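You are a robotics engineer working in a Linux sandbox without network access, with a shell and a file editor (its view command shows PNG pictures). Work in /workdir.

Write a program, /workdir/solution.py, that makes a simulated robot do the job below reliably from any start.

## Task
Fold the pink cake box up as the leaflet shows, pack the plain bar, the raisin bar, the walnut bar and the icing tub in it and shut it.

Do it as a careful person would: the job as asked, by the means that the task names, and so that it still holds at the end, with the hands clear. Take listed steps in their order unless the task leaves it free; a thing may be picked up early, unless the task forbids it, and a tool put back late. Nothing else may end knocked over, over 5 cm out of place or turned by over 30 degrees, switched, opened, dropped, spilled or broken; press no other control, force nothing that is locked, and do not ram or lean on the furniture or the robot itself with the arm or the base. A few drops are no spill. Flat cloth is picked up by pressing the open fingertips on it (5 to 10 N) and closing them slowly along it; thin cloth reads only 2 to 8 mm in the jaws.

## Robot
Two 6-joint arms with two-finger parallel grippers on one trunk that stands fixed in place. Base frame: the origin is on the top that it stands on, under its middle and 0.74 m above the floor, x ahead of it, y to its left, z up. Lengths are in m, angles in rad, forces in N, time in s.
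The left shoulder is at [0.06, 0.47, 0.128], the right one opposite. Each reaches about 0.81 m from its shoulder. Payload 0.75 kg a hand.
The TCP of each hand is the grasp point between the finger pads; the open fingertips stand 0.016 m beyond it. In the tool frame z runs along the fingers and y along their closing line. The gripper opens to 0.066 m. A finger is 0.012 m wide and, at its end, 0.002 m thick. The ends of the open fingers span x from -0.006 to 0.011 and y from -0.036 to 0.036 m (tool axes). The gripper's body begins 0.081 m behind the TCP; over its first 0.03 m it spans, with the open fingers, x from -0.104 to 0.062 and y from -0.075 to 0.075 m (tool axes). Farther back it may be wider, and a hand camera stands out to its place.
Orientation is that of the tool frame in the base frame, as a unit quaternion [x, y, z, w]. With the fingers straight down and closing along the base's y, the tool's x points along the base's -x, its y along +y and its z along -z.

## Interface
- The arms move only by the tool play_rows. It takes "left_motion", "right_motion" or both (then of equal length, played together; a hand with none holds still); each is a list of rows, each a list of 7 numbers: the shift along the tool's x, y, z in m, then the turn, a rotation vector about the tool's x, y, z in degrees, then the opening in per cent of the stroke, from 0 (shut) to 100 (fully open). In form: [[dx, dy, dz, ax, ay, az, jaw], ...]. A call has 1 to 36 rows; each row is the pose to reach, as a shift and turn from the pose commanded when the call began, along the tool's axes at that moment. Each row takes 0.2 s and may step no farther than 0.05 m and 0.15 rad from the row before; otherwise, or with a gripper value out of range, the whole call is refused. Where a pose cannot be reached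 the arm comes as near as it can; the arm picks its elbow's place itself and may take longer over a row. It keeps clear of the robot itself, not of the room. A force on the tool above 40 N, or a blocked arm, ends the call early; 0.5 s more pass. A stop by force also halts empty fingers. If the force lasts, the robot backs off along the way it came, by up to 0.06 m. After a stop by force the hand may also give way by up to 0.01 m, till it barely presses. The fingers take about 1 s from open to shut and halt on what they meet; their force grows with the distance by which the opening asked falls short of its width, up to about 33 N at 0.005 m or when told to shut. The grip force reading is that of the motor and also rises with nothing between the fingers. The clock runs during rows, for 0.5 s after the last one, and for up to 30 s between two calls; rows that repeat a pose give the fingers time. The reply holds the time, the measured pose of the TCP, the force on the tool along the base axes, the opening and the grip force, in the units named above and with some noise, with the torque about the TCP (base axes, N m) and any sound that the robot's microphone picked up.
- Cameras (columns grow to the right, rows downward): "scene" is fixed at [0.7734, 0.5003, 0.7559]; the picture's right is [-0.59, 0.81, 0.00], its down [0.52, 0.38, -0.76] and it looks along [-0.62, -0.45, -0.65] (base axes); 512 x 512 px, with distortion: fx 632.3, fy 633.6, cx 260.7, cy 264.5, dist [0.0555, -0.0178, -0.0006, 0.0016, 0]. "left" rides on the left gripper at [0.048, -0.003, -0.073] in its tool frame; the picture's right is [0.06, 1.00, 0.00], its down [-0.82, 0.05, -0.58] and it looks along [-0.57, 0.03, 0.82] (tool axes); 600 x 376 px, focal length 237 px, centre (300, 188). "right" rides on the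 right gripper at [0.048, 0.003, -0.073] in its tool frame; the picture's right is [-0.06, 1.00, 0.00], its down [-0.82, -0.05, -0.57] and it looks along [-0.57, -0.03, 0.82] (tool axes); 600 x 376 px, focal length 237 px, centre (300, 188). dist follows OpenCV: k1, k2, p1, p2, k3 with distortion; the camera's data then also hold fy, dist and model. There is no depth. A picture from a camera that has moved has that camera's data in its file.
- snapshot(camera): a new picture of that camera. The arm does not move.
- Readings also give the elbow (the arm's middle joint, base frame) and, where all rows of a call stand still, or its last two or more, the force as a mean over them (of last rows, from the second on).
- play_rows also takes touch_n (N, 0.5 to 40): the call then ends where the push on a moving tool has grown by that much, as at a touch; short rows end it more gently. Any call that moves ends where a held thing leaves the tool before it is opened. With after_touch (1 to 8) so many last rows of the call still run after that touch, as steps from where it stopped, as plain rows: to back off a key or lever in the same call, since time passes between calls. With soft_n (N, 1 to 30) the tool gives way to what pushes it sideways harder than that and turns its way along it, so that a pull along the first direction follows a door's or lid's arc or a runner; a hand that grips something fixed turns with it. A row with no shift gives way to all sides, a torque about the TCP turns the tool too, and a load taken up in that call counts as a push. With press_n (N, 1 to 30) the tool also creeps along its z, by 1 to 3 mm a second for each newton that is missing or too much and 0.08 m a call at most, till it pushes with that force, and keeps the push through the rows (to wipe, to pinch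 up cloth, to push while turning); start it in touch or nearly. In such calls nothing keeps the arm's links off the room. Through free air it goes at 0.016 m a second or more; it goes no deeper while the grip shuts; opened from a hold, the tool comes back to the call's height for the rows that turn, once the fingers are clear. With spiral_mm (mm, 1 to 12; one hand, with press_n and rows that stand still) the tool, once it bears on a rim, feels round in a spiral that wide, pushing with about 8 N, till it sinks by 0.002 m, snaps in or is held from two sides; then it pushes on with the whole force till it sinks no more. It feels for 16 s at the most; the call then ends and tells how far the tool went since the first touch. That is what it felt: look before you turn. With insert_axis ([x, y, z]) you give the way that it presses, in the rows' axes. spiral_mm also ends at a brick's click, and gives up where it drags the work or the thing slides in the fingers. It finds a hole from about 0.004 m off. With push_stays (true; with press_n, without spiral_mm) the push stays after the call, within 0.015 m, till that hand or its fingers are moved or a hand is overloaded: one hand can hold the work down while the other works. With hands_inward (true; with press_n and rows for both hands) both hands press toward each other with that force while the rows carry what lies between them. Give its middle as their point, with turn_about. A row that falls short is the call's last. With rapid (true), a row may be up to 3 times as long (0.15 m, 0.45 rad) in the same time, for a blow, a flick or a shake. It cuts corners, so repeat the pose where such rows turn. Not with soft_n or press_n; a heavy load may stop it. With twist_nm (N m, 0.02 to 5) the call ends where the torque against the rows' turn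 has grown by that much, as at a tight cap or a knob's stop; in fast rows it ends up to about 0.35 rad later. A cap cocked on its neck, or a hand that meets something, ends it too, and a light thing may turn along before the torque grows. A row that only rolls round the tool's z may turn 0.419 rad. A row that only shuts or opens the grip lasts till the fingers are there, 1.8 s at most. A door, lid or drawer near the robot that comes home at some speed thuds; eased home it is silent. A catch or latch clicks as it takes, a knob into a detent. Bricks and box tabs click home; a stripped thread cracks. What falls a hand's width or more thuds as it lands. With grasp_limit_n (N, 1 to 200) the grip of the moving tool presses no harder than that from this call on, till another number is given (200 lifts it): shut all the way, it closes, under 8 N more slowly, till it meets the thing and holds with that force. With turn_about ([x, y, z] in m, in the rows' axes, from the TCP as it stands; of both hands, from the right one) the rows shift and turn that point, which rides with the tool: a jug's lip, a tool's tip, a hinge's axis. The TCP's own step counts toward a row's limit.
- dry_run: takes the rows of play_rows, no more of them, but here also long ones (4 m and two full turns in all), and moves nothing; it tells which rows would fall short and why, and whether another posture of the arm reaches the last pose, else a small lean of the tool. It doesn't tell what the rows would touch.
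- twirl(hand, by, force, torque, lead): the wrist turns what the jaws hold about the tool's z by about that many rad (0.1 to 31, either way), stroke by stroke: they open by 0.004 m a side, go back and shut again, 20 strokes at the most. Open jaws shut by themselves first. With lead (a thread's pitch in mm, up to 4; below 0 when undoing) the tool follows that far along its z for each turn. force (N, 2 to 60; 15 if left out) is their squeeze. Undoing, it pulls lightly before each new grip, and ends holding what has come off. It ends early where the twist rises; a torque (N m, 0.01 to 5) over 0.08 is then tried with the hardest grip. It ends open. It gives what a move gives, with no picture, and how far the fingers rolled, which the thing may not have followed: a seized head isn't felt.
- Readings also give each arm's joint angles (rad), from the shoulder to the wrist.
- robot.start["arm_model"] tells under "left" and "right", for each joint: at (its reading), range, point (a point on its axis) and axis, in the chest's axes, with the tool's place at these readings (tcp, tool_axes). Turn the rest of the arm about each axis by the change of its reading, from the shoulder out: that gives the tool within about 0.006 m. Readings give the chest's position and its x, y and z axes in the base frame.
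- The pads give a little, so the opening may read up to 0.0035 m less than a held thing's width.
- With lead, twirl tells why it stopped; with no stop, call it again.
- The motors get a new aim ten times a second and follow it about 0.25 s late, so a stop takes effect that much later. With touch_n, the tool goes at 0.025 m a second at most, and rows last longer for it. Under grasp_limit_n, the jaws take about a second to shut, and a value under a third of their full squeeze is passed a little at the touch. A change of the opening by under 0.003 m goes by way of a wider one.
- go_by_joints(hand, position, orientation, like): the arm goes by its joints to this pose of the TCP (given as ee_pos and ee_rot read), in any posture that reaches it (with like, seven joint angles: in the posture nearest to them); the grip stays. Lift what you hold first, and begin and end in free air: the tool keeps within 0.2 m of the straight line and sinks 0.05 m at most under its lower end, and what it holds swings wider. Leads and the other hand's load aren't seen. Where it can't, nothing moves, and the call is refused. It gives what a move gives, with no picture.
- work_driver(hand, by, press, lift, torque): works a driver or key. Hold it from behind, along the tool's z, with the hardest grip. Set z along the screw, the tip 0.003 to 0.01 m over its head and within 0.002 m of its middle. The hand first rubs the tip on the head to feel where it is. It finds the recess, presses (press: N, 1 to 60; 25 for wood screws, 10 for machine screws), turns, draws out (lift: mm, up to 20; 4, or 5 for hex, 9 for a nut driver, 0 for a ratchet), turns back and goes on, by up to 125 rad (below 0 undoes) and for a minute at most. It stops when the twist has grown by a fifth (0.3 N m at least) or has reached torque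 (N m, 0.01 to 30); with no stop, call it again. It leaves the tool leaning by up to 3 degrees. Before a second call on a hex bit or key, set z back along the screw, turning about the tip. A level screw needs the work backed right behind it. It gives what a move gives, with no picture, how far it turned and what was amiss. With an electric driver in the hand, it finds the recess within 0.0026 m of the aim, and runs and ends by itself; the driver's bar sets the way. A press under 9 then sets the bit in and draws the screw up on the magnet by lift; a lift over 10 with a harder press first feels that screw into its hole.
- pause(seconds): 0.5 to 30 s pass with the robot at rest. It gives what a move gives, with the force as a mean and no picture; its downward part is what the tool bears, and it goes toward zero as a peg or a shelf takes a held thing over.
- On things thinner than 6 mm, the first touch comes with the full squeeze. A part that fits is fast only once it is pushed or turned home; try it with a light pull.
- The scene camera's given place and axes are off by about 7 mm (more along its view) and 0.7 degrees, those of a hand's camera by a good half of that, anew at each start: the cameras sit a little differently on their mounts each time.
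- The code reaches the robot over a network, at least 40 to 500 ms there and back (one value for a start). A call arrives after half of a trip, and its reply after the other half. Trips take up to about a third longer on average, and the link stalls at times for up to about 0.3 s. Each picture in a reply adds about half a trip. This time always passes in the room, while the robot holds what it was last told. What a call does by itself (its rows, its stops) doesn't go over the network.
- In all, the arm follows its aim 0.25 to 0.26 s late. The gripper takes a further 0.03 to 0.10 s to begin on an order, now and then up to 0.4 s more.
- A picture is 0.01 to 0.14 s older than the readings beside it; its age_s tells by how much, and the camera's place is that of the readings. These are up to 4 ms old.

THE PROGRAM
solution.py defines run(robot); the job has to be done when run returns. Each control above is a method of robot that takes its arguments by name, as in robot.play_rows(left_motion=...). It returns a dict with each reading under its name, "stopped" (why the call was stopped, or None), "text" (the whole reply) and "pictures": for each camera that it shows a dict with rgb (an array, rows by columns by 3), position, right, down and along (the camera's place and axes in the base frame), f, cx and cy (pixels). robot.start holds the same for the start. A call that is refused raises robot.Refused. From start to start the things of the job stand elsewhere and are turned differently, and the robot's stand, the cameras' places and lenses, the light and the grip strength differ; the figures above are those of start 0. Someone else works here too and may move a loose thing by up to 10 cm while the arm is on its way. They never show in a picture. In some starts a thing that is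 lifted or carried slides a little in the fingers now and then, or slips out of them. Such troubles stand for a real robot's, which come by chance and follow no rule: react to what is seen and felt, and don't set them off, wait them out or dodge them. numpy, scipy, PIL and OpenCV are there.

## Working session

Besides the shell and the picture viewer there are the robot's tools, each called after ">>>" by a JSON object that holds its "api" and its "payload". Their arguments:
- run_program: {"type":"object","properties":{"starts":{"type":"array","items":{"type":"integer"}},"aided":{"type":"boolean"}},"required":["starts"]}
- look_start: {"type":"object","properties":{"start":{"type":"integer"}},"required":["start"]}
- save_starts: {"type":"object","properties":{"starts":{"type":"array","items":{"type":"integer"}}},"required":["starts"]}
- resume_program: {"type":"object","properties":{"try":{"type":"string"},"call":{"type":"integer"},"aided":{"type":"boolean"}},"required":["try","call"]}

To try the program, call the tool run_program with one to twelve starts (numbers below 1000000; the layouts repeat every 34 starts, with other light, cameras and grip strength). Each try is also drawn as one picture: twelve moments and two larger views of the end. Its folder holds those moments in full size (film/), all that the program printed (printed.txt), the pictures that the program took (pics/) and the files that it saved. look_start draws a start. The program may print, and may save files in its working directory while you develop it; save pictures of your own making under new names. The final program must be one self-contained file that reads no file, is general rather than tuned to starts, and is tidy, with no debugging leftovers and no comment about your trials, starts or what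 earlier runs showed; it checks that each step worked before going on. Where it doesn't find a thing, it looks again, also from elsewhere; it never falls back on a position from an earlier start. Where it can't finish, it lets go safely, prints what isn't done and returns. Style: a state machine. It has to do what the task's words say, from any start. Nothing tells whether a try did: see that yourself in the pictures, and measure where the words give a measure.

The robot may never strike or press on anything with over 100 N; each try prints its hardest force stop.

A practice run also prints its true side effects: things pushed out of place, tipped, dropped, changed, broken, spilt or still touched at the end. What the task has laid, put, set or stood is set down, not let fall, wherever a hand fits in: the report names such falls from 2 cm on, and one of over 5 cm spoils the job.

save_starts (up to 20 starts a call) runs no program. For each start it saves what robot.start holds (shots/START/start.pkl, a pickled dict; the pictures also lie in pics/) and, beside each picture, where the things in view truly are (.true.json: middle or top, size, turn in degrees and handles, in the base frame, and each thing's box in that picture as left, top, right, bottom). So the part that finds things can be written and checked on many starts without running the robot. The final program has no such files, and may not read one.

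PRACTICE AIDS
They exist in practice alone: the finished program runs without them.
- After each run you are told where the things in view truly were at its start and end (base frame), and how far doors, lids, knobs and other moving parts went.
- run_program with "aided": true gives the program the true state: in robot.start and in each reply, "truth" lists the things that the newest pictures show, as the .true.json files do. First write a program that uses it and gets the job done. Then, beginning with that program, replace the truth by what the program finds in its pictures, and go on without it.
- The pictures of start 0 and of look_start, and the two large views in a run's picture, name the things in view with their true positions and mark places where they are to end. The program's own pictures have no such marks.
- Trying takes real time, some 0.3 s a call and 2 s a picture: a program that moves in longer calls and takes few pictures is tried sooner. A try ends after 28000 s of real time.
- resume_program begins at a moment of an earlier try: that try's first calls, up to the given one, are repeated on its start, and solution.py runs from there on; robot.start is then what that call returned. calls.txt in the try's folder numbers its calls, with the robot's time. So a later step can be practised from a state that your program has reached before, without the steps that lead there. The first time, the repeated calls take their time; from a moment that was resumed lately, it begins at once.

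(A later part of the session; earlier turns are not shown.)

```bash
cd /workdir; cat src/p6_steps.py
```

```text
# ---------------------------------------------------------------- the steps

HANDS_APART = 160  # between the fingertips of steep hands, whose cameras lean toward each other
SLOTS = {"plain bar": (-20, -41), "raisin bar": (-20, 41), "walnut bar": (16, -36), "icing tub": (22, 42)}
SIDE_ROLL = ((10, 0), (25, 0), (40, 10), (48, 17), (55, 25), (62, 35), (68, 45), (72, 55), (76, 65), (78, 75), (80, 85),
             (83, 97), (85, 105))  # outer wall, and top and inner wall together


class Steps(Looks):
    """Each step is one attempt; it notes in self.bends the angles that it means to leave the creases at."""

    def __init__(self, robot):
        super().__init__(robot)
        self.bends = {}
        self.packed = {}  # the things in the box, in its frame

    def drag(self, goal):
        """Slide the blank to a place with a fingertip on each side, or with one if the table has no room for two."""
        start = self.box.place
        way = goal - start

        def free(side, x, y):
            ends = [Box(*end).at(x, y * side, 0) for end in (start, goal)]
            return all(end[0] < self.edge - 15 and np.hypot(*end[:2]) > 140
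                       and np.hypot(end[0] - 60, end[1] - 470 * side) > 240 for end in ends)

        flat = self.box.angles["back"] < 20
        lanes = [(-6, 45, -45)] if flat else [(10, -6), (-22, -38)]
        options = [(x, y) for lane in lanes for y in range(142, 20, -12) for x in lane]
        lefts, rights = ([xy for xy in options if free(side, *xy)] for side in (LEFT, RIGHT))
        spots = next(({RIGHT: right, LEFT: left} for right in rights for left in lefts
                      if left[1] + right[1] > HANDS_APART), {RIGHT: (-38, 0)})
        arms = [self.arms[side] for side in spots]

        def spot(side, place):
            return Box(*place).at(spots[side][0], spots[side][1] * side, 8)

        def attitude(side, place):
            return Box(*place).axes @ (facing(side, 0, 68) if flat else facing(side, 30, 62))

        for side in spots:
            self.enter(side, (spot(side, start), attitude(side, start), 0), (0, 25, 100))
            self.rig.pin(self.arms[side], 10)
        lead = {arm: arm.pose(arm.aim)[0] - spot(arm.side, start) for arm in arms}
        shares = np.linspace(0, 1, int(np.hypot(*way[:2]) / 5 + abs(way[2]) / 2) + 3)[1:]
        places = [start + way * vec(min(k / 0.7, 1), min(k / 0.7, 1), max(k - 0.2, 0) / 0.8) for k in shares]
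        self.rig.press({arm: arm.line([(spot(arm.side, place) + lead[arm], attitude(arm.side, place))
                                       for place in places], 50) for arm in arms}, 10)
        for _ in range(3):
            misses = {arm: (spot(arm.side, goal) - arm.pose()[0]) * (1, 1, 0) for arm in arms}
            if max(map(np.linalg.norm, misses.values())) < 3:
                break
            self.rig.press({arm: arm.line([(arm.pose(arm.aim)[0] + misses[arm],), (None,)], 4) for arm in arms}, 10)
        self.box = Box(*goal, self.box.angles)
        for side in spots:
            self.release(side)

    def slide_tray(self, side, goal):
        """Slide the tray to a place by a finished side wall."""
        def grip(jaw):
            return self.station(side, (0, 93.5, 38), (0, 86, 90), jaw)

        self.enter(side, grip(44), (0, 0, 70))
        self.follow(side, [grip(0)] * 3)
        self.box = Box(*goal, self.box.angles)
        self.follow(side, [grip(0)], 8, 3)
        self.follow(side, [grip(30)] * 2)
        self.leave(side, (0, 0, 30), (0, 20, 110))

    def back_wall(self, seconds):
        """Tip the blank over the table's edge, slip a finger under the lid, raise it, grip it and overbend the wall."""
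        def spatula(wall, lid, jaw):
            point = (ramp(wall, (10, 55), (-131, -145)), ramp(wall, (10, 55), (77, 71)), -jaw / 60)
            attitude = (ramp(wall, (15, 70), (8, -33)), ramp(wall, (15, 60), (30, 0)), ramp(wall, (5, 55), (-50, -90)))
            return self.station(RIGHT, point, attitude, jaw, "lid", {"back": wall, "lid": lid}, (0, 0, -1))

        def under(x, y):
            return self.station(RIGHT, (x, y, 9.5), (10, 28.5, -52), STROKE, finger=(0, 0, -1))

        def fold(wall):
            force = vec(sin(wall), 0, cos(wall)) * ramp(wall, (80, 110, 150), (3.5, 5.5, 8))
            return self.pushing(RIGHT, spatula(wall, min(82 - wall, 0), 0), force)

        wall, lid = self.box.angles["back"], self.box.angles["lid"]
        self.bends = {"back": 83, "lid": -40} | {("back ear", side): -24 for side in SIDES}
        if wall < 20:
            tipping = self.station(LEFT, (99, -72, -13), (10, 54, 0))
            self.enter(LEFT, self.station(LEFT, (102, -72, 10), (10, 54, 0)), (0, 20, 70))
            self.follow(LEFT, [tipping], 2.5)
            self.bear(LEFT, tipping[0] + UP, -UP)
            self.note("seesaw")
            self.enter(RIGHT, under(-133, 135), (0, 0, 120), -1)
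            self.follow(RIGHT, [under(-131, 78)], 10)
            self.note("under")
            self.leave(LEFT, (0, 0, 18), (0, 0, 60))
            self.hold(LEFT, 24, 5, (30, 52, 0))
            self.glance()
            self.note("held")
            self.follow(RIGHT, [spatula(angle, 0, 60) for angle in range(20, 71, 10)])
        else:
            self.hold(LEFT, 24, 5, (30, 52, 0))
            tip, hand, _ = spatula(wall, lid, 0)
            normal = self.mirrored(RIGHT, (sin(wall + lid), 0, cos(wall + lid)))
            aside = normal * np.clip(self.box.angles["wing", RIGHT] / 3, -8, 8)
            self.enter(RIGHT, (tip + aside, hand, STROKE), (-15, 76, 17), -1)
            self.follow(RIGHT, [spatula(wall, lid, 0)] * 3)
            self.follow(RIGHT, [spatula(*angles, 0) for angles in np.linspace((wall, lid), (75, 0), 6)[1:]])
        self.follow(RIGHT, [spatula(75, 0, 4 * (wall < 20))] + [spatula(75, 0, 0)] * 4)
        self.note("gripped")
        if not self.rig.holds_card(self.arms[RIGHT]):
            raise Setback("the lid is not between the fingers")
        with self.straining():
            self.follow(RIGHT, [fold(angle) for angle in np.linspace(80, 148, 8)])
            deepest = spatula(159, -77, 0)[0]
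            self.bear(RIGHT, deepest, -UP)
            self.bear(RIGHT, deepest - 9 * UP, -UP, 17)  # a grip nearer to the crease has farther to go
            self.rig.pause(seconds)
        self.note("overbent", {"back": 157, "lid": -75})
        self.follow(RIGHT, [spatula(angle, 81 - angle, 0) for angle in (145, 130, 115, 100)]
                    + [self.station(RIGHT, (-145, 71, 0), (-33, 0, -90), 44, "lid", {"back": 94, "lid": -26})])
        self.leave(RIGHT, (-8, 35, 8), (-18, 80, 18), (0, 80, 130))
        self.release(LEFT)

    def front_wall(self, deepest):
        """Come up under the front wall where it hangs over the edge, and push it over."""
        def push(angle):
            radius = ramp(angle, (10, 90), (52, 44))
            gap = ramp(angle, (90, 140), (5, 1.5))
            point = (61 + radius * cos(angle) + gap * sin(angle), 15, 1 + radius * sin(angle) - gap * cos(angle))
            return self.station(RIGHT, point, (45, ramp(angle, (90, 160), (40, 55)), 0))

        self.bends = {"front": 91} | {("front ear", side): -18 for side in SIDES}
        self.hold(LEFT, -18, 55, (15, 54, 0))
        self.enter(RIGHT, self.station(RIGHT, (135, 15, -18), (45, 40, 0)))
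        self.follow(RIGHT, [self.station(RIGHT, (114, 15, -14), (45, 40, 0))] + [push(a) for a in range(15, 76, 15)])
        with self.straining():
            self.track(RIGHT, [push(angle) for angle in (90, 105, 120, 133, 143)], limit=16)
            self.bear(RIGHT, push(deepest)[0], (-sin(deepest), 0, cos(deepest)))
            self.rig.pause(15)
        self.note("overbent", {"front": 152})
        self.follow(RIGHT, [push(a) for a in range(140, 79, -15)])
        self.leave(RIGHT, (15, 10, 10), (30, 30, 80))
        self.release(LEFT)

    def ears(self, side, walls, deepest):
        """Sweep each ear round with one finger while the other keeps its wall upright."""
        def meet(angle, gap=0.0):
            heading, overlap = 30 * (end < 0), ramp(angle, (-40, 0), (19, 11))
            lean = 35 * cos(min(self.box.angles[wall], 91))
            x = 62.5 + gap - 56.5 * sin(angle) + overlap * (0.52 + heading / 50) + lean
            return self.station(side, (end * x, 93.5 + 56.5 * cos(angle) - overlap, 22), (heading, 33, 0))

        def sweep(angle, outside=None):
            heading, radius = ramp(angle, (0, 90), (30, 14)) * (end < 0), ramp(angle, (0, 90, 150), (44, 38, 32))
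            x, y = 61 - radius * sin(angle) + 3 * max(cos(angle), 0), 93.5 + radius * cos(angle) + 3 * sin(angle)
            outside = outside or ramp(angle, (15, 75, 110 + heading, 140 + heading / 2), (55, 84, 84, 64))
            jaw = (outside - x) * cos(heading) + max(93.5 - y, 0) * sin(heading)
            return self.station(side, (end * x, y, 22), (heading, 33, 0), np.clip(jaw, 0, STROKE), finger=(-end, 0, 0))

        self.hold(-side, -8, 25, (20, 62, 0))
        for wall in walls:
            end, start = 1 if wall == "front" else -1, min(self.box.angles[wall + " ear", side] - 4, 0)
            self.enter(side, meet(start, 14), (14, 34, 48))
            self.bends[wall + " ear", side] = 87
            self.follow(side, [meet(angle) for angle in np.linspace(start, 0, 4)]
                        + [sweep(angle) for angle in range(15, 121, 15)], 10)
            lead = self.track(side, [sweep(min(angle, deepest)) for angle in (130, 140, 148, deepest, deepest)])
            self.rig.pause(2)
            self.note("swept")
            self.track(side, [sweep(138, 59), sweep(130, 56), sweep(130, 55)], lead * 0.5)
            self.note("squared")
            self.follow(side, [sweep(120, 62), sweep(105, 66), sweep(90, 72)], 12)
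            self.leave(side, (0, 30, 5), (10, 50, 75))
        self.release(-side)

    def side_wall(self, side):
        """Come up under the inner wall's overhanging corner, roll it over the ears and pinch it to the outer wall."""
        def roll(outer, fold):
            angles = {("outer", side): outer, ("top", side): fold / 2, ("inner", side): fold / 2}
            x, radius = ramp(outer, (15, 65), (49, 0)), ramp(fold, (0, 70, 105, 150), (45, 43, 40, 46))
            point = self.on_panel(side, ("inner", side), (x, 157.7 + radius, -3), angles)
            attitude = (ramp(outer, (15, 65), (15, 0)), ramp(outer + fold, (30, 180, 240), (40, 66, 87)), 90)
            outside = ramp(fold, (85, 97, 120, 170), (116, 104, 101, 98))
            jaw = min((outside - point[1]) / sin(attitude[1]), 60) if fold >= 85 else ramp(fold, (20, 55), (0, 60))
            return self.station(side, point, attitude, max(jaw, 0) * (outer > 50), finger=(0, -1, 0))

        def prop(outer):
            point = (0, 96 + 40 * cos(outer) + 4 * sin(outer), 40 * sin(outer) - 4 * cos(outer))
            return self.station(side, point, (0, ramp(outer, (40, 88), (26, 50)), 90), STROKE, finger=(0, 1, 0))

        def astride(z, jaw):
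            return self.station(side, (0, 93, z), (0, 87, 90), jaw)

        arm, outer, self.bends = self.arms[side], self.box.angles["outer", side], rolled_angles(side)
        self.hold(-side, -8, 25, (10, 63, 90))
        if outer < 25:
            self.enter(side, self.station(side, (51, 232, -20), (15, 40, 90)))
            self.follow(side, [self.station(side, (50, 205, -18), (15, 40, 90))] + [roll(*a) for a in SIDE_ROLL[:3]])
            path = SIDE_ROLL[3:]
        else:
            self.enter(side, prop(min(outer, 80) - 14), (0, 60, 35))
            self.track(side, [prop(angle) for angle in np.linspace(min(outer, 80), 88, 4)])
            self.note("propped", {("outer", side): 85})
            path = SIDE_ROLL[-2:]
        lead = self.track(side, [roll(*stage) for stage in path])
        self.note("level", {("outer", side): 85, ("top", side): 52, ("inner", side): 52})
        for rise in (2, 3, 4):  # the fingers rise as they pinch, which lifts the tabs over the floor
            self.track(side, [roll(*stage) for stage in ((86, 115), (87, 130), (88, 145), (89, 160))], lead)
            with self.straining():
                self.follow(side, [astride(13, 14)] + [astride(13 + rise * k, 0) for k in range(5)])
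            self.note("pinched", {("outer", side): 90, ("top", side): 75, ("inner", side): 105})
            if arm.width < 8.5:
                with self.straining():
                    self.rig.play({arm: arm.still(2)}, False, grasp_limit_n=12)
                    self.rig.pin(arm, 24)
                self.note("pulled down")
                self.rig.move(arm, (*arm.pose(), 30), (None,), grasp_limit_n=200)
                break
            self.follow(side, [roll(89, 160), roll(87, 135), roll(86, 115)])
            lead = (0, 0, 0)
        self.note("open")
        self.leave(side, (0, 0, 52), (0, 50, 110))
        self.release(-side)

    def latch(self, side):
        """Press on a rolled wall's ridge, so that its tabs click into the floor."""
        self.enter(side, self.station(side, (-8, 90, 66), (0, 88, 0), 20), (0, 10, 60))
        self.rig.pin(self.arms[side], 26)
        self.note("pressed")
        self.release(side)

    def wing(self, side, more):
        """Grip a wing and twist it in, then sweep it on with one finger and pinch it toward the lid."""
        def twist(angle, jaw, back=0.0, lid=-15):
            point = (-200 - back * cos(15), 118 + back * sin(15), 0)
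            leaning, upright = (self.station(side, point, (-75, 0, -90), jaw, ("wing", side),
                                             {"lid": tilt, ("wing", side): angle}) for tilt in (lid, -15))
            return leaning[0], *upright[1:]

        def sweep(angle, lid=-15, gap=0.0, up=0.0):
            x, radius = ramp(angle, (90, 159), (-190, -198)) - up, ramp(angle, (130, 159), (36, 40))
            off = ramp(angle, (90, 159), (5, 1)) + gap
            y, z = 88 + radius * cos(angle) + off * sin(angle), radius * sin(angle) - off * cos(angle)
            lean = 76 * sin(lid + 15)
            return self.fork(side, (x, y, z + lean), (x, min(y, 76) + gap, lean - 1.5 - gap), (0.83, -0.56, 0),
                             "lid", {"lid": -15})

        now, self.bends = max(self.box.angles["wing", side], -42), {("wing", side): 92, "lid": -31}
        self.hold(-side, 18, 15, (0, 72, 90))
        if now < 36:
            self.enter(side, twist(now, 56 if now > -42 else STROKE, 0, self.box.angles["lid"]), (-20, 15, 55))
            self.follow(side, [twist(now, 0)] * 3)
            self.note("gripped", {"lid": -15})
            self.follow(side, [twist(angle, 0) for angle in range(14, 113, 14) if angle > now], 9, 7)
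            self.rig.pause(2)
            self.follow(side, [twist(90, 0), twist(70, 0), twist(62, 24)], 9, 7)
            self.note("let go", {("wing", side): 60})
            self.rig.move(self.arms[side], twist(62, 24, 42), sweep(50, -30, 22, 40), sweep(50, -30, 16))
        else:
            self.enter(side, sweep(50, -30, 16), (-20, 25, 55))
        self.follow(side, [sweep(50, -30, 6), sweep(55, -20)])
        self.track(side, [sweep(angle) for angle in (62, 76, 90, 105, 120, 135, 147, 156 + more)])
        self.note("pinched", {("wing", side): 156})
        self.rig.pause(6)
        self.follow(side, [sweep(135, -28), sweep(110, -38), sweep(85, -40, 12)], 12)
        self.leave(side, (-5, 30, 15), (-10, 70, 70))
        self.release(-side)

    def pick(self, name, again):
        """Go down to a thing, looking at it anew on the way, and grip it; gives the hand's lean."""
        arm, width = self.arms[LEFT], 46 if name == TUB else 40

        def lean():
            return ramp(np.hypot(thing.place[0] - 60, thing.place[1] - 470), (120, 150), (12, 0))

        def over(height):
            return thing.place + height * UP, tool(thing.heading, 90 + lean())

        thing = self.seek(name)
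        if name == TUB:
            thing = thing._replace(heading=(-90, -130, -70)[again % 3])
        for _ in range(5):
            self.rig.swing(arm, arm.posture(*over(75)), STROKE)
            thing, off = self.spot(name, thing)
            if off < 20:
                self.rig.reach(arm, (*over(30), width + (20, 12)[again % 2]))
                thing, off = self.spot(name, thing)
                if off < 6:
                    break
                self.rig.move(arm, (arm.pose()[0] + 45 * UP,))
        else:
            raise Setback(f"the {name} does not lie still")
        self.rig.reach(arm, over(4 if again < 2 else 1.5), step=6)  # it may have fallen from the board to the table
        self.rig.move(arm, (None, None, 0), grasp_limit_n=20)
        self.note("gripped")
        if abs(arm.width - width + 1) > 5:
            raise Setback(f"the {name} is not between the fingers")
        return lean()

    def put_back(self, tip, hand):
        """Set what the left hand holds down where it was taken from."""
        arm = self.arms[LEFT]
        self.rig.move(arm, (arm.pose()[0] * (1, 1, 0) + 80 * UP,), (tip * (1, 1, 0) + 80 * UP, hand), (tip + 20 * UP,))
        self.rig.move(arm, (tip,), step=4)

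    def pack(self, name, again):
        """Carry a thing into the box, onto its floor or onto what has strayed into its place.

        Those of the back row are then nudged up to the back wall.
        """
        arm, (x, y) = self.arms[LEFT], SLOTS[name]
        lean, width, taken_from = self.pick(name, again), arm.width, arm.pose()

        def at(x, z, tilt, jaw=0.0):
            hand = self.box.axes @ ry(np.radians(tilt)) @ tool(0 if name == TUB else -90, 90 + lean)
            return self.box.at(x, y, z), hand, jaw

        def in_the_way(other, thing):
            length, (dx, dy, _) = 0 if other == TUB else 18, np.abs(thing.place - (x, y, 0))
            return dx < 36 + length * abs(cos(thing.heading)) and dy < 50 + length * abs(sin(thing.heading))

        base = 20 * any(in_the_way(*item) for item in self.packed.items())
        tilt = 0 if base or name == TUB else 8 if x < 0 else -4
        self.rig.laden = True
        try:
            low = 44 if self.box.own(taken_from[0])[1] > 140 else 80
            self.rig.move(arm, (taken_from[0] * (1, 1, 0) + low * UP,), step=10)
            self.rig.move(arm, (self.box.at(15, 165, low), at(0, 0, 0)[1]), (self.box.at(15, 155, 78),),
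                          (self.box.at(15, 60, 78),), at(x, 72, tilt), at(x, 36 + base, tilt))
            self.rig.reach(arm, at(x, 14 + base, tilt), step=8)
        except Setback:
            if arm.width > width - 8:
                self.put_back(*taken_from)
            raise
        finally:
            self.rig.laden = False
        self.note("low")
        self.rig.move(arm, at(x, 6 + base + abs(tilt) / 3, tilt), step=4)
        self.rig.move(arm, (None, None, width + 8), (None,), grasp_limit_n=200)
        self.note("open")
        if tilt > 0:
            self.follow(LEFT, [at(x + 2, 20, 22, width + 8), at(-39, 22, 26, width + 4)], 5)
            self.rig.move(arm, at(-28, 36, 22, width), at(0, 90, 4, width), step=12)
        else:
            self.rig.move(arm, at(x, 35 + base, tilt, width + 8), at(x, 90, 0, width + 8), step=12)
        self.rig.move(arm, (self.box.at(20, 150, 105), at(0, 0, 0)[1]), step=30)

    def back_up(self):
        """Stand the left fingertips against the back wall."""
        def behind(gap):
            return self.station(LEFT, (-66 - gap, 38, 26), (-52, 48, -165))

        self.enter(LEFT, behind(20), (-10, 110, 60))
        self.rig.reach(self.arms[LEFT], behind(0), step=5)

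    def back_off(self):
        self.leave(LEFT, (-18, 10, 8), (-30, 120, 70))

    def crease(self, more):
        """Grip the tuck by its corner and roll it and the lid forward, which creases both."""
        def grip(lid, tuck, jaw=0.0):
            return self.station(RIGHT, (-272, 67, 0), (-15, 0, -90), jaw, "tuck", {"lid": lid, "tuck": tuck})

        start = vec(self.box.angles["lid"], self.box.angles["tuck"])
        upright, rolled = np.maximum(start, (14, 12)), (138 - self.box.angles["back"] - more, 84 + more)
        self.bends = {"lid": max(start[0] - 10, 17), "tuck": 46}
        self.enter(RIGHT, grip(*start, 62), (0, 50, 15), -1)
        self.follow(RIGHT, [grip(*start)] * 3)
        self.note("gripped")
        self.follow(RIGHT, [grip(*angles) for angles in np.linspace(start, upright, 5)], 12, 6)
        self.note("half", {"lid": 14, "tuck": 12})
        self.back_up()
        self.follow(RIGHT, [grip(*angles) for angles in np.linspace(upright, rolled, 7)], 9, 6)
        self.note("rolled", {"lid": 52, "tuck": 84})
        self.rig.pause(3)
        easing = [grip(*angles) for angles in np.linspace(rolled, (27, 46), 4)[1:]]
        self.follow(RIGHT, easing + [grip(27, 46, 40)], 12, 6)
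        self.leave(RIGHT, (0, 35, 0), (0, 70, 60))
        self.back_off()

    def shut(self):
        """Straddle the tuck's crease, bend the tuck in behind the front wall and press the lid home."""
        def straddle(lid, tuck, push=0.0, off_lid=0.0, off_tuck=0.0, radius=35):
            self.box.place[:2] = self.box.at(self.box.own(self.arms[LEFT].pose()[0])[0] + 69, 0, 0)[:2]
            angles = {"lid": lid, "tuck": tuck}
            on_lid = self.on_panel(RIGHT, "lid", (-220, -32, -2 - off_lid), angles)
            span = self.on_panel(RIGHT, "tuck", (-238 - radius, -32, -2 - off_tuck), angles) - on_lid
            on_tuck = on_lid + unit(span) * JAW_STEP * round(np.linalg.norm(span) / JAW_STEP)
            way = np.cross((0, 1, 0), unit(span)) - vec(0, 0.6, 0)
            return *self.fork(RIGHT, on_tuck, on_lid, way), -push * sin(lid), 0, -push * cos(lid)

        def go(lead, *stages):
            return self.track(RIGHT, (straddle(*stage) for stage in stages), lead)

        self.bends = {"lid": 92, "tuck": 88}
        self.back_up()
        lid, tuck = self.box.angles["lid"], self.box.angles["tuck"]
        low = np.clip(lid, 50, 57)
        self.enter(RIGHT, straddle(lid, tuck, 0, 10, 10)[:3], (3, 30, 50))
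        lead = go((0, 0, 0), *((angle, tuck, 0, 0, 4) for angle in (lid, (lid + low) / 2, low, low)))
        self.note("lowered", {"lid": 50})
        lead = go(lead, (low, tuck + 8, 1.5, 1), (low, 72, 2.7, 3), (low + 1, 88, 3.6, 3), (low + 2, 99, 4.3, 2))
        lead = go(lead, (58, 107, 4.7, 1), (62, 107, 4.7), (66, 107, 4.7))
        self.note("entering", {"lid": 66, "tuck": 111})
        lead = go(lead, (70, 106, 4.7, 0, 0, 32), (74, 104, 4, 0, 0, 27), (77, 101, 2, 0, 0, 20))
        self.note("in", {"lid": 77, "tuck": 100})
        lead = go(lead * 0.5, (80, 97, 0, 0, 14, 14), *((angle, 178 - angle, 0, 0, 20, 16) for angle in (85, 89, 92)))
        self.note("down")
        go(lead, (92, 88, 0, 0, 8, 18), (92, 88, 0, 0, 0, 18))
        self.note("squared")
        self.rig.pause(5)
        self.leave(RIGHT, (12, 0, 16), (15, 30, 100))
        self.back_off()
```

```bash
cd /workdir; for s in 1198 1199; do echo == $s; cat runs/063_start$s/printed.txt; ls runs/063_start$s/pics | grep png | tr '\n' ' '; echo; wc -l runs/063_start$s/calls.txt; done
```

```text
== 1198
Trying to stand the walls up: stopped in row 2 (right hand): the force on the tool passed its limit at 58 N (the readings are from after the stop); the commanded pose is now the measured one
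Trying to stand the walls up: stopped in row 8 (right hand): the force on the tool passed its limit at 47 N (the readings are from after the stop); the commanded pose is now the measured one
Trying to stand the walls up: stopped in row 2 (right hand): the force on the tool passed its limit at 60 N (the readings are from after the stop); the commanded pose is now the measured one
Trying to line the box up for the side walls: stopped in row 6 (right hand): the force on the tool passed its limit at 60 N (the readings are from after the stop); the commanded pose is now the measured one
Trying to line the box up for the side walls: stopped in row 24 (right hand): the force on the tool passed its limit at 41 N (the readings are from after the stop); the commanded pose is now the measured one
Trying to latch the right wall: stopped in row 3 (right hand): the force on the tool passed its limit at 52 N (the readings are from after the stop); the commanded pose is now the measured one
Trying to slide the tray to the things: stopped in row 5 (left hand): the force on the tool passed its limit at 49 N (the readings are from after the stop); the commanded pose is now the measured one
Trying to roll the right wall: the left hand does not get to its place
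Trying to roll the left wall: stopped in row 3 (right hand): the force on the tool passed its limit at 56 N (the readings are from after the stop); the commanded pose is now the measured one
Trying to latch the left wall: a pose is out of reach
Trying to latch the left wall: a pose is out of reach
Trying to latch the left wall: a pose is out of reach
Trying to slide the tray to the things: a pose is out of reach
Trying to slide the tray to the things: a pose is out of reach
Trying to slide the tray to the things: a pose is out of reach
Trying to slide the tray to the things: a pose is out of reach
Trying to slide the tray to the things: a pose is out of reach
Trying to slide the tray to the things: a pose is out of reach
Giving up: could not slide the tray to the things. Not done: packing, shutting.
000_left.png 000_right.png 000_scene.png 002_scene.png 004_right.png 007_right.png 009_right.png 011_right.png 014_right.png 016_right.png 019_right.png 021_right.png 026_left.png 028_left.png 031_left.png 033_left.png 036_left.png 038_left.png 041_left.png 043_left.png 046_scene.png 068_right.png 069_left.png 072_scene.png 098_scene.png 123_right.png 124_left.png 127_scene.png 144_right.png 145_left.png 148_scene.png 177_right.png 178_left.png 180_scene.png 223_right.png 224_left.png 227_scene.png 270_right.png 271_left.png 273_scene.png 291_right.png 292_left.png 294_scene.png 327_right.png 328_left.png 331_scene.png 364_right.png 365_left.png 367_scene.png 378_right.png 379_left.png 381_scene.png 411_right.png 412_left.png 414_scene.png 441_right.png 442_left.png 444_scene.png 446_left.png 448_left.png 450_left.png 453_left.png 468_right.png 469_left.png 472_scene.png 474_left.png 476_left.png 481_left.png 496_right.png 497_left.png 499_scene.png 501_left.png 503_left.png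 506_left.png 520_right.png 521_left.png 523_scene.png 530_right.png 531_left.png 533_scene.png 539_right.png 540_left.png 542_scene.png 549_right.png 550_left.png 552_scene.png 558_right.png 559_left.png 561_scene.png 581_right.png 582_left.png 585_scene.png 587_right.png 588_left.png 590_scene.png 592_right.png 593_left.png 595_scene.png 606_right.png 607_left.png 609_scene.png 611_right.png 612_left.png 614_scene.png 620_right.png 621_left.png 623_scene.png 632_right.png 633_left.png 635_scene.png 644_right.png 645_left.png 647_scene.png 652_right.png 653_left.png 655_scene.png 665_right.png 666_left.png 668_scene.png 674_right.png 675_left.png 677_scene.png 679_right.png 680_left.png 682_scene.png 684_right.png 685_left.png 687_scene.png 689_right.png 690_left.png 692_scene.png 694_right.png 695_left.png 697_scene.png 699_right.png 700_left.png 702_scene.png 704_right.png 705_left.png 707_scene.png 709_right.png 710_left.png 712_scene.png 714_right.png 715_left.png 717_scene.png 719_right.png 720_left.png 722_scene.png 
676 runs/063_start1198/calls.txt
== 1199
Trying to pack the walnut bar: the left hand does not get to its place
Trying to slide the tray to the things: stopped in row 6 (left hand): the force on the tool passed its limit at 59 N (the readings are from after the stop); the commanded pose is now the measured one
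Trying to slide the tray to the things: stopped in row 5 (left hand): the force on the tool passed its limit at 46 N (the readings are from after the stop); the commanded pose is now the measured one
Trying to pack the walnut bar: stopped in row 15 (left hand): the held thing left the tool; the commanded pose is now the measured one
The box is folded, packed and shut.
000_left.png 000_right.png 000_scene.png 003_scene.png 005_right.png 008_right.png 010_right.png 013_right.png 015_right.png 018_right.png 020_right.png 023_right.png 028_left.png 030_left.png 033_left.png 035_left.png 038_left.png 040_left.png 043_left.png 045_left.png 048_scene.png 070_right.png 071_left.png 074_scene.png 092_right.png 093_left.png 095_scene.png 117_scene.png 136_right.png 137_left.png 139_scene.png 158_right.png 159_left.png 161_scene.png 188_right.png 189_left.png 191_scene.png 232_right.png 233_left.png 235_scene.png 277_right.png 278_left.png 281_scene.png 298_right.png 299_left.png 301_scene.png 334_right.png 335_left.png 338_scene.png 370_right.png 371_left.png 373_scene.png 383_right.png 384_left.png 386_scene.png 415_right.png 416_left.png 418_scene.png 450_right.png 451_left.png 453_scene.png 455_left.png 457_left.png 459_left.png 461_left.png 476_right.png 477_left.png 480_scene.png 482_left.png 484_left.png 486_left.png 489_left.png 504_right.png 505_left.png 507_scene.png 509_left.png 511_left.png 514_left.png 528_right.png 529_left.png 531_scene.png 537_right.png 538_left.png 540_scene.png 546_right.png 547_left.png 549_scene.png 558_right.png 559_left.png 561_scene.png 563_left.png 565_left.png 567_left.png 575_right.png 576_left.png 578_scene.png 580_left.png 582_left.png 584_left.png 586_left.png 597_right.png 598_left.png 600_scene.png 602_left.png 604_left.png 609_left.png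 624_right.png 625_left.png 627_scene.png 652_right.png 653_left.png 656_scene.png 694_right.png 695_left.png 697_scene.png 
649 runs/063_start1199/calls.txt
```

```bash
cd /workdir; cat dev/show.py; cd runs/063_start1198/pics; python /workdir/dev/show.py a 3 0.9 444_scene.png 472_scene.png 499_scene.png 523_scene.png 533_scene.png 542_scene.png; python /workdir/dev/show.py b 3 0.9 496_right.png 497_left.png 501_left.png 503_left.png 506_left.png 520_right.png 521_left.png 530_right.png 531_left.png; sed -n '470,500p' ../calls.txt | cut -c1-200
```

```text
#!/usr/bin/env python3
"""show.py out cols scale files..."""
import sys,cv2,numpy as np,os
out,cols,sc=sys.argv[1],int(sys.argv[2]),float(sys.argv[3])
ims=[]
for f in sys.argv[4:]:
    crop=None
    if ':' in f: f,c=f.split(':'); crop=list(map(int,c.split(',')))
    im=cv2.imread(f)
    if crop: im=im[crop[1]:crop[3],crop[0]:crop[2]]
    im=cv2.resize(im,None,fx=sc,fy=sc,interpolation=cv2.INTER_CUBIC if sc>1 else cv2.INTER_AREA)
    cv2.putText(im,os.path.basename(f)[:-4],(3,14),0,0.5,(0,255,255),1); ims.append(im)
rows=[]
for k in range(0,len(ims),cols):
    r=ims[k:k+cols];H=max(i.shape[0] for i in r)
    rows.append(np.hstack([np.pad(i,((0,H-i.shape[0]),(0,0),(0,0))) for i in r]))
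W=max(r.shape[1] for r in rows)
cv2.imwrite('/workdir/v/'+out+'.png',np.vstack([np.pad(r,((0,0),(0,W-r.shape[1]),(0,0))) for r in rows]))
470 993.5 s play_rows
471 995.2 s play_rows
472 997.6 s play_rows
473 999.6 s play_rows
474 1005.0 s play_rows
475 1005.1 s snapshot
476 1005.3 s snapshot
477 1011.0 s play_rows
478 1011.1 s snapshot
479 1019.2 s play_rows
480 1021.4 s play_rows
481 1022.3 s play_rows
482 1025.1 s play_rows
483 1026.8 s play_rows
484 1032.4 s play_rows
485 1032.5 s snapshot
486 1032.7 s snapshot
487 1038.4 s play_rows
488 1038.5 s snapshot
489 1047.3 s play_rows
490 1049.7 s play_rows
491 1052.5 s play_rows
492 1054.1 s play_rows
493 1059.5 s play_rows
494 1059.6 s snapshot
495 1059.8 s snapshot
496 1065.5 s play_rows
497 1065.6 s snapshot
498 1074.2 s play_rows
499 1076.5 s play_rows
500 1077.4 s play_rows
```

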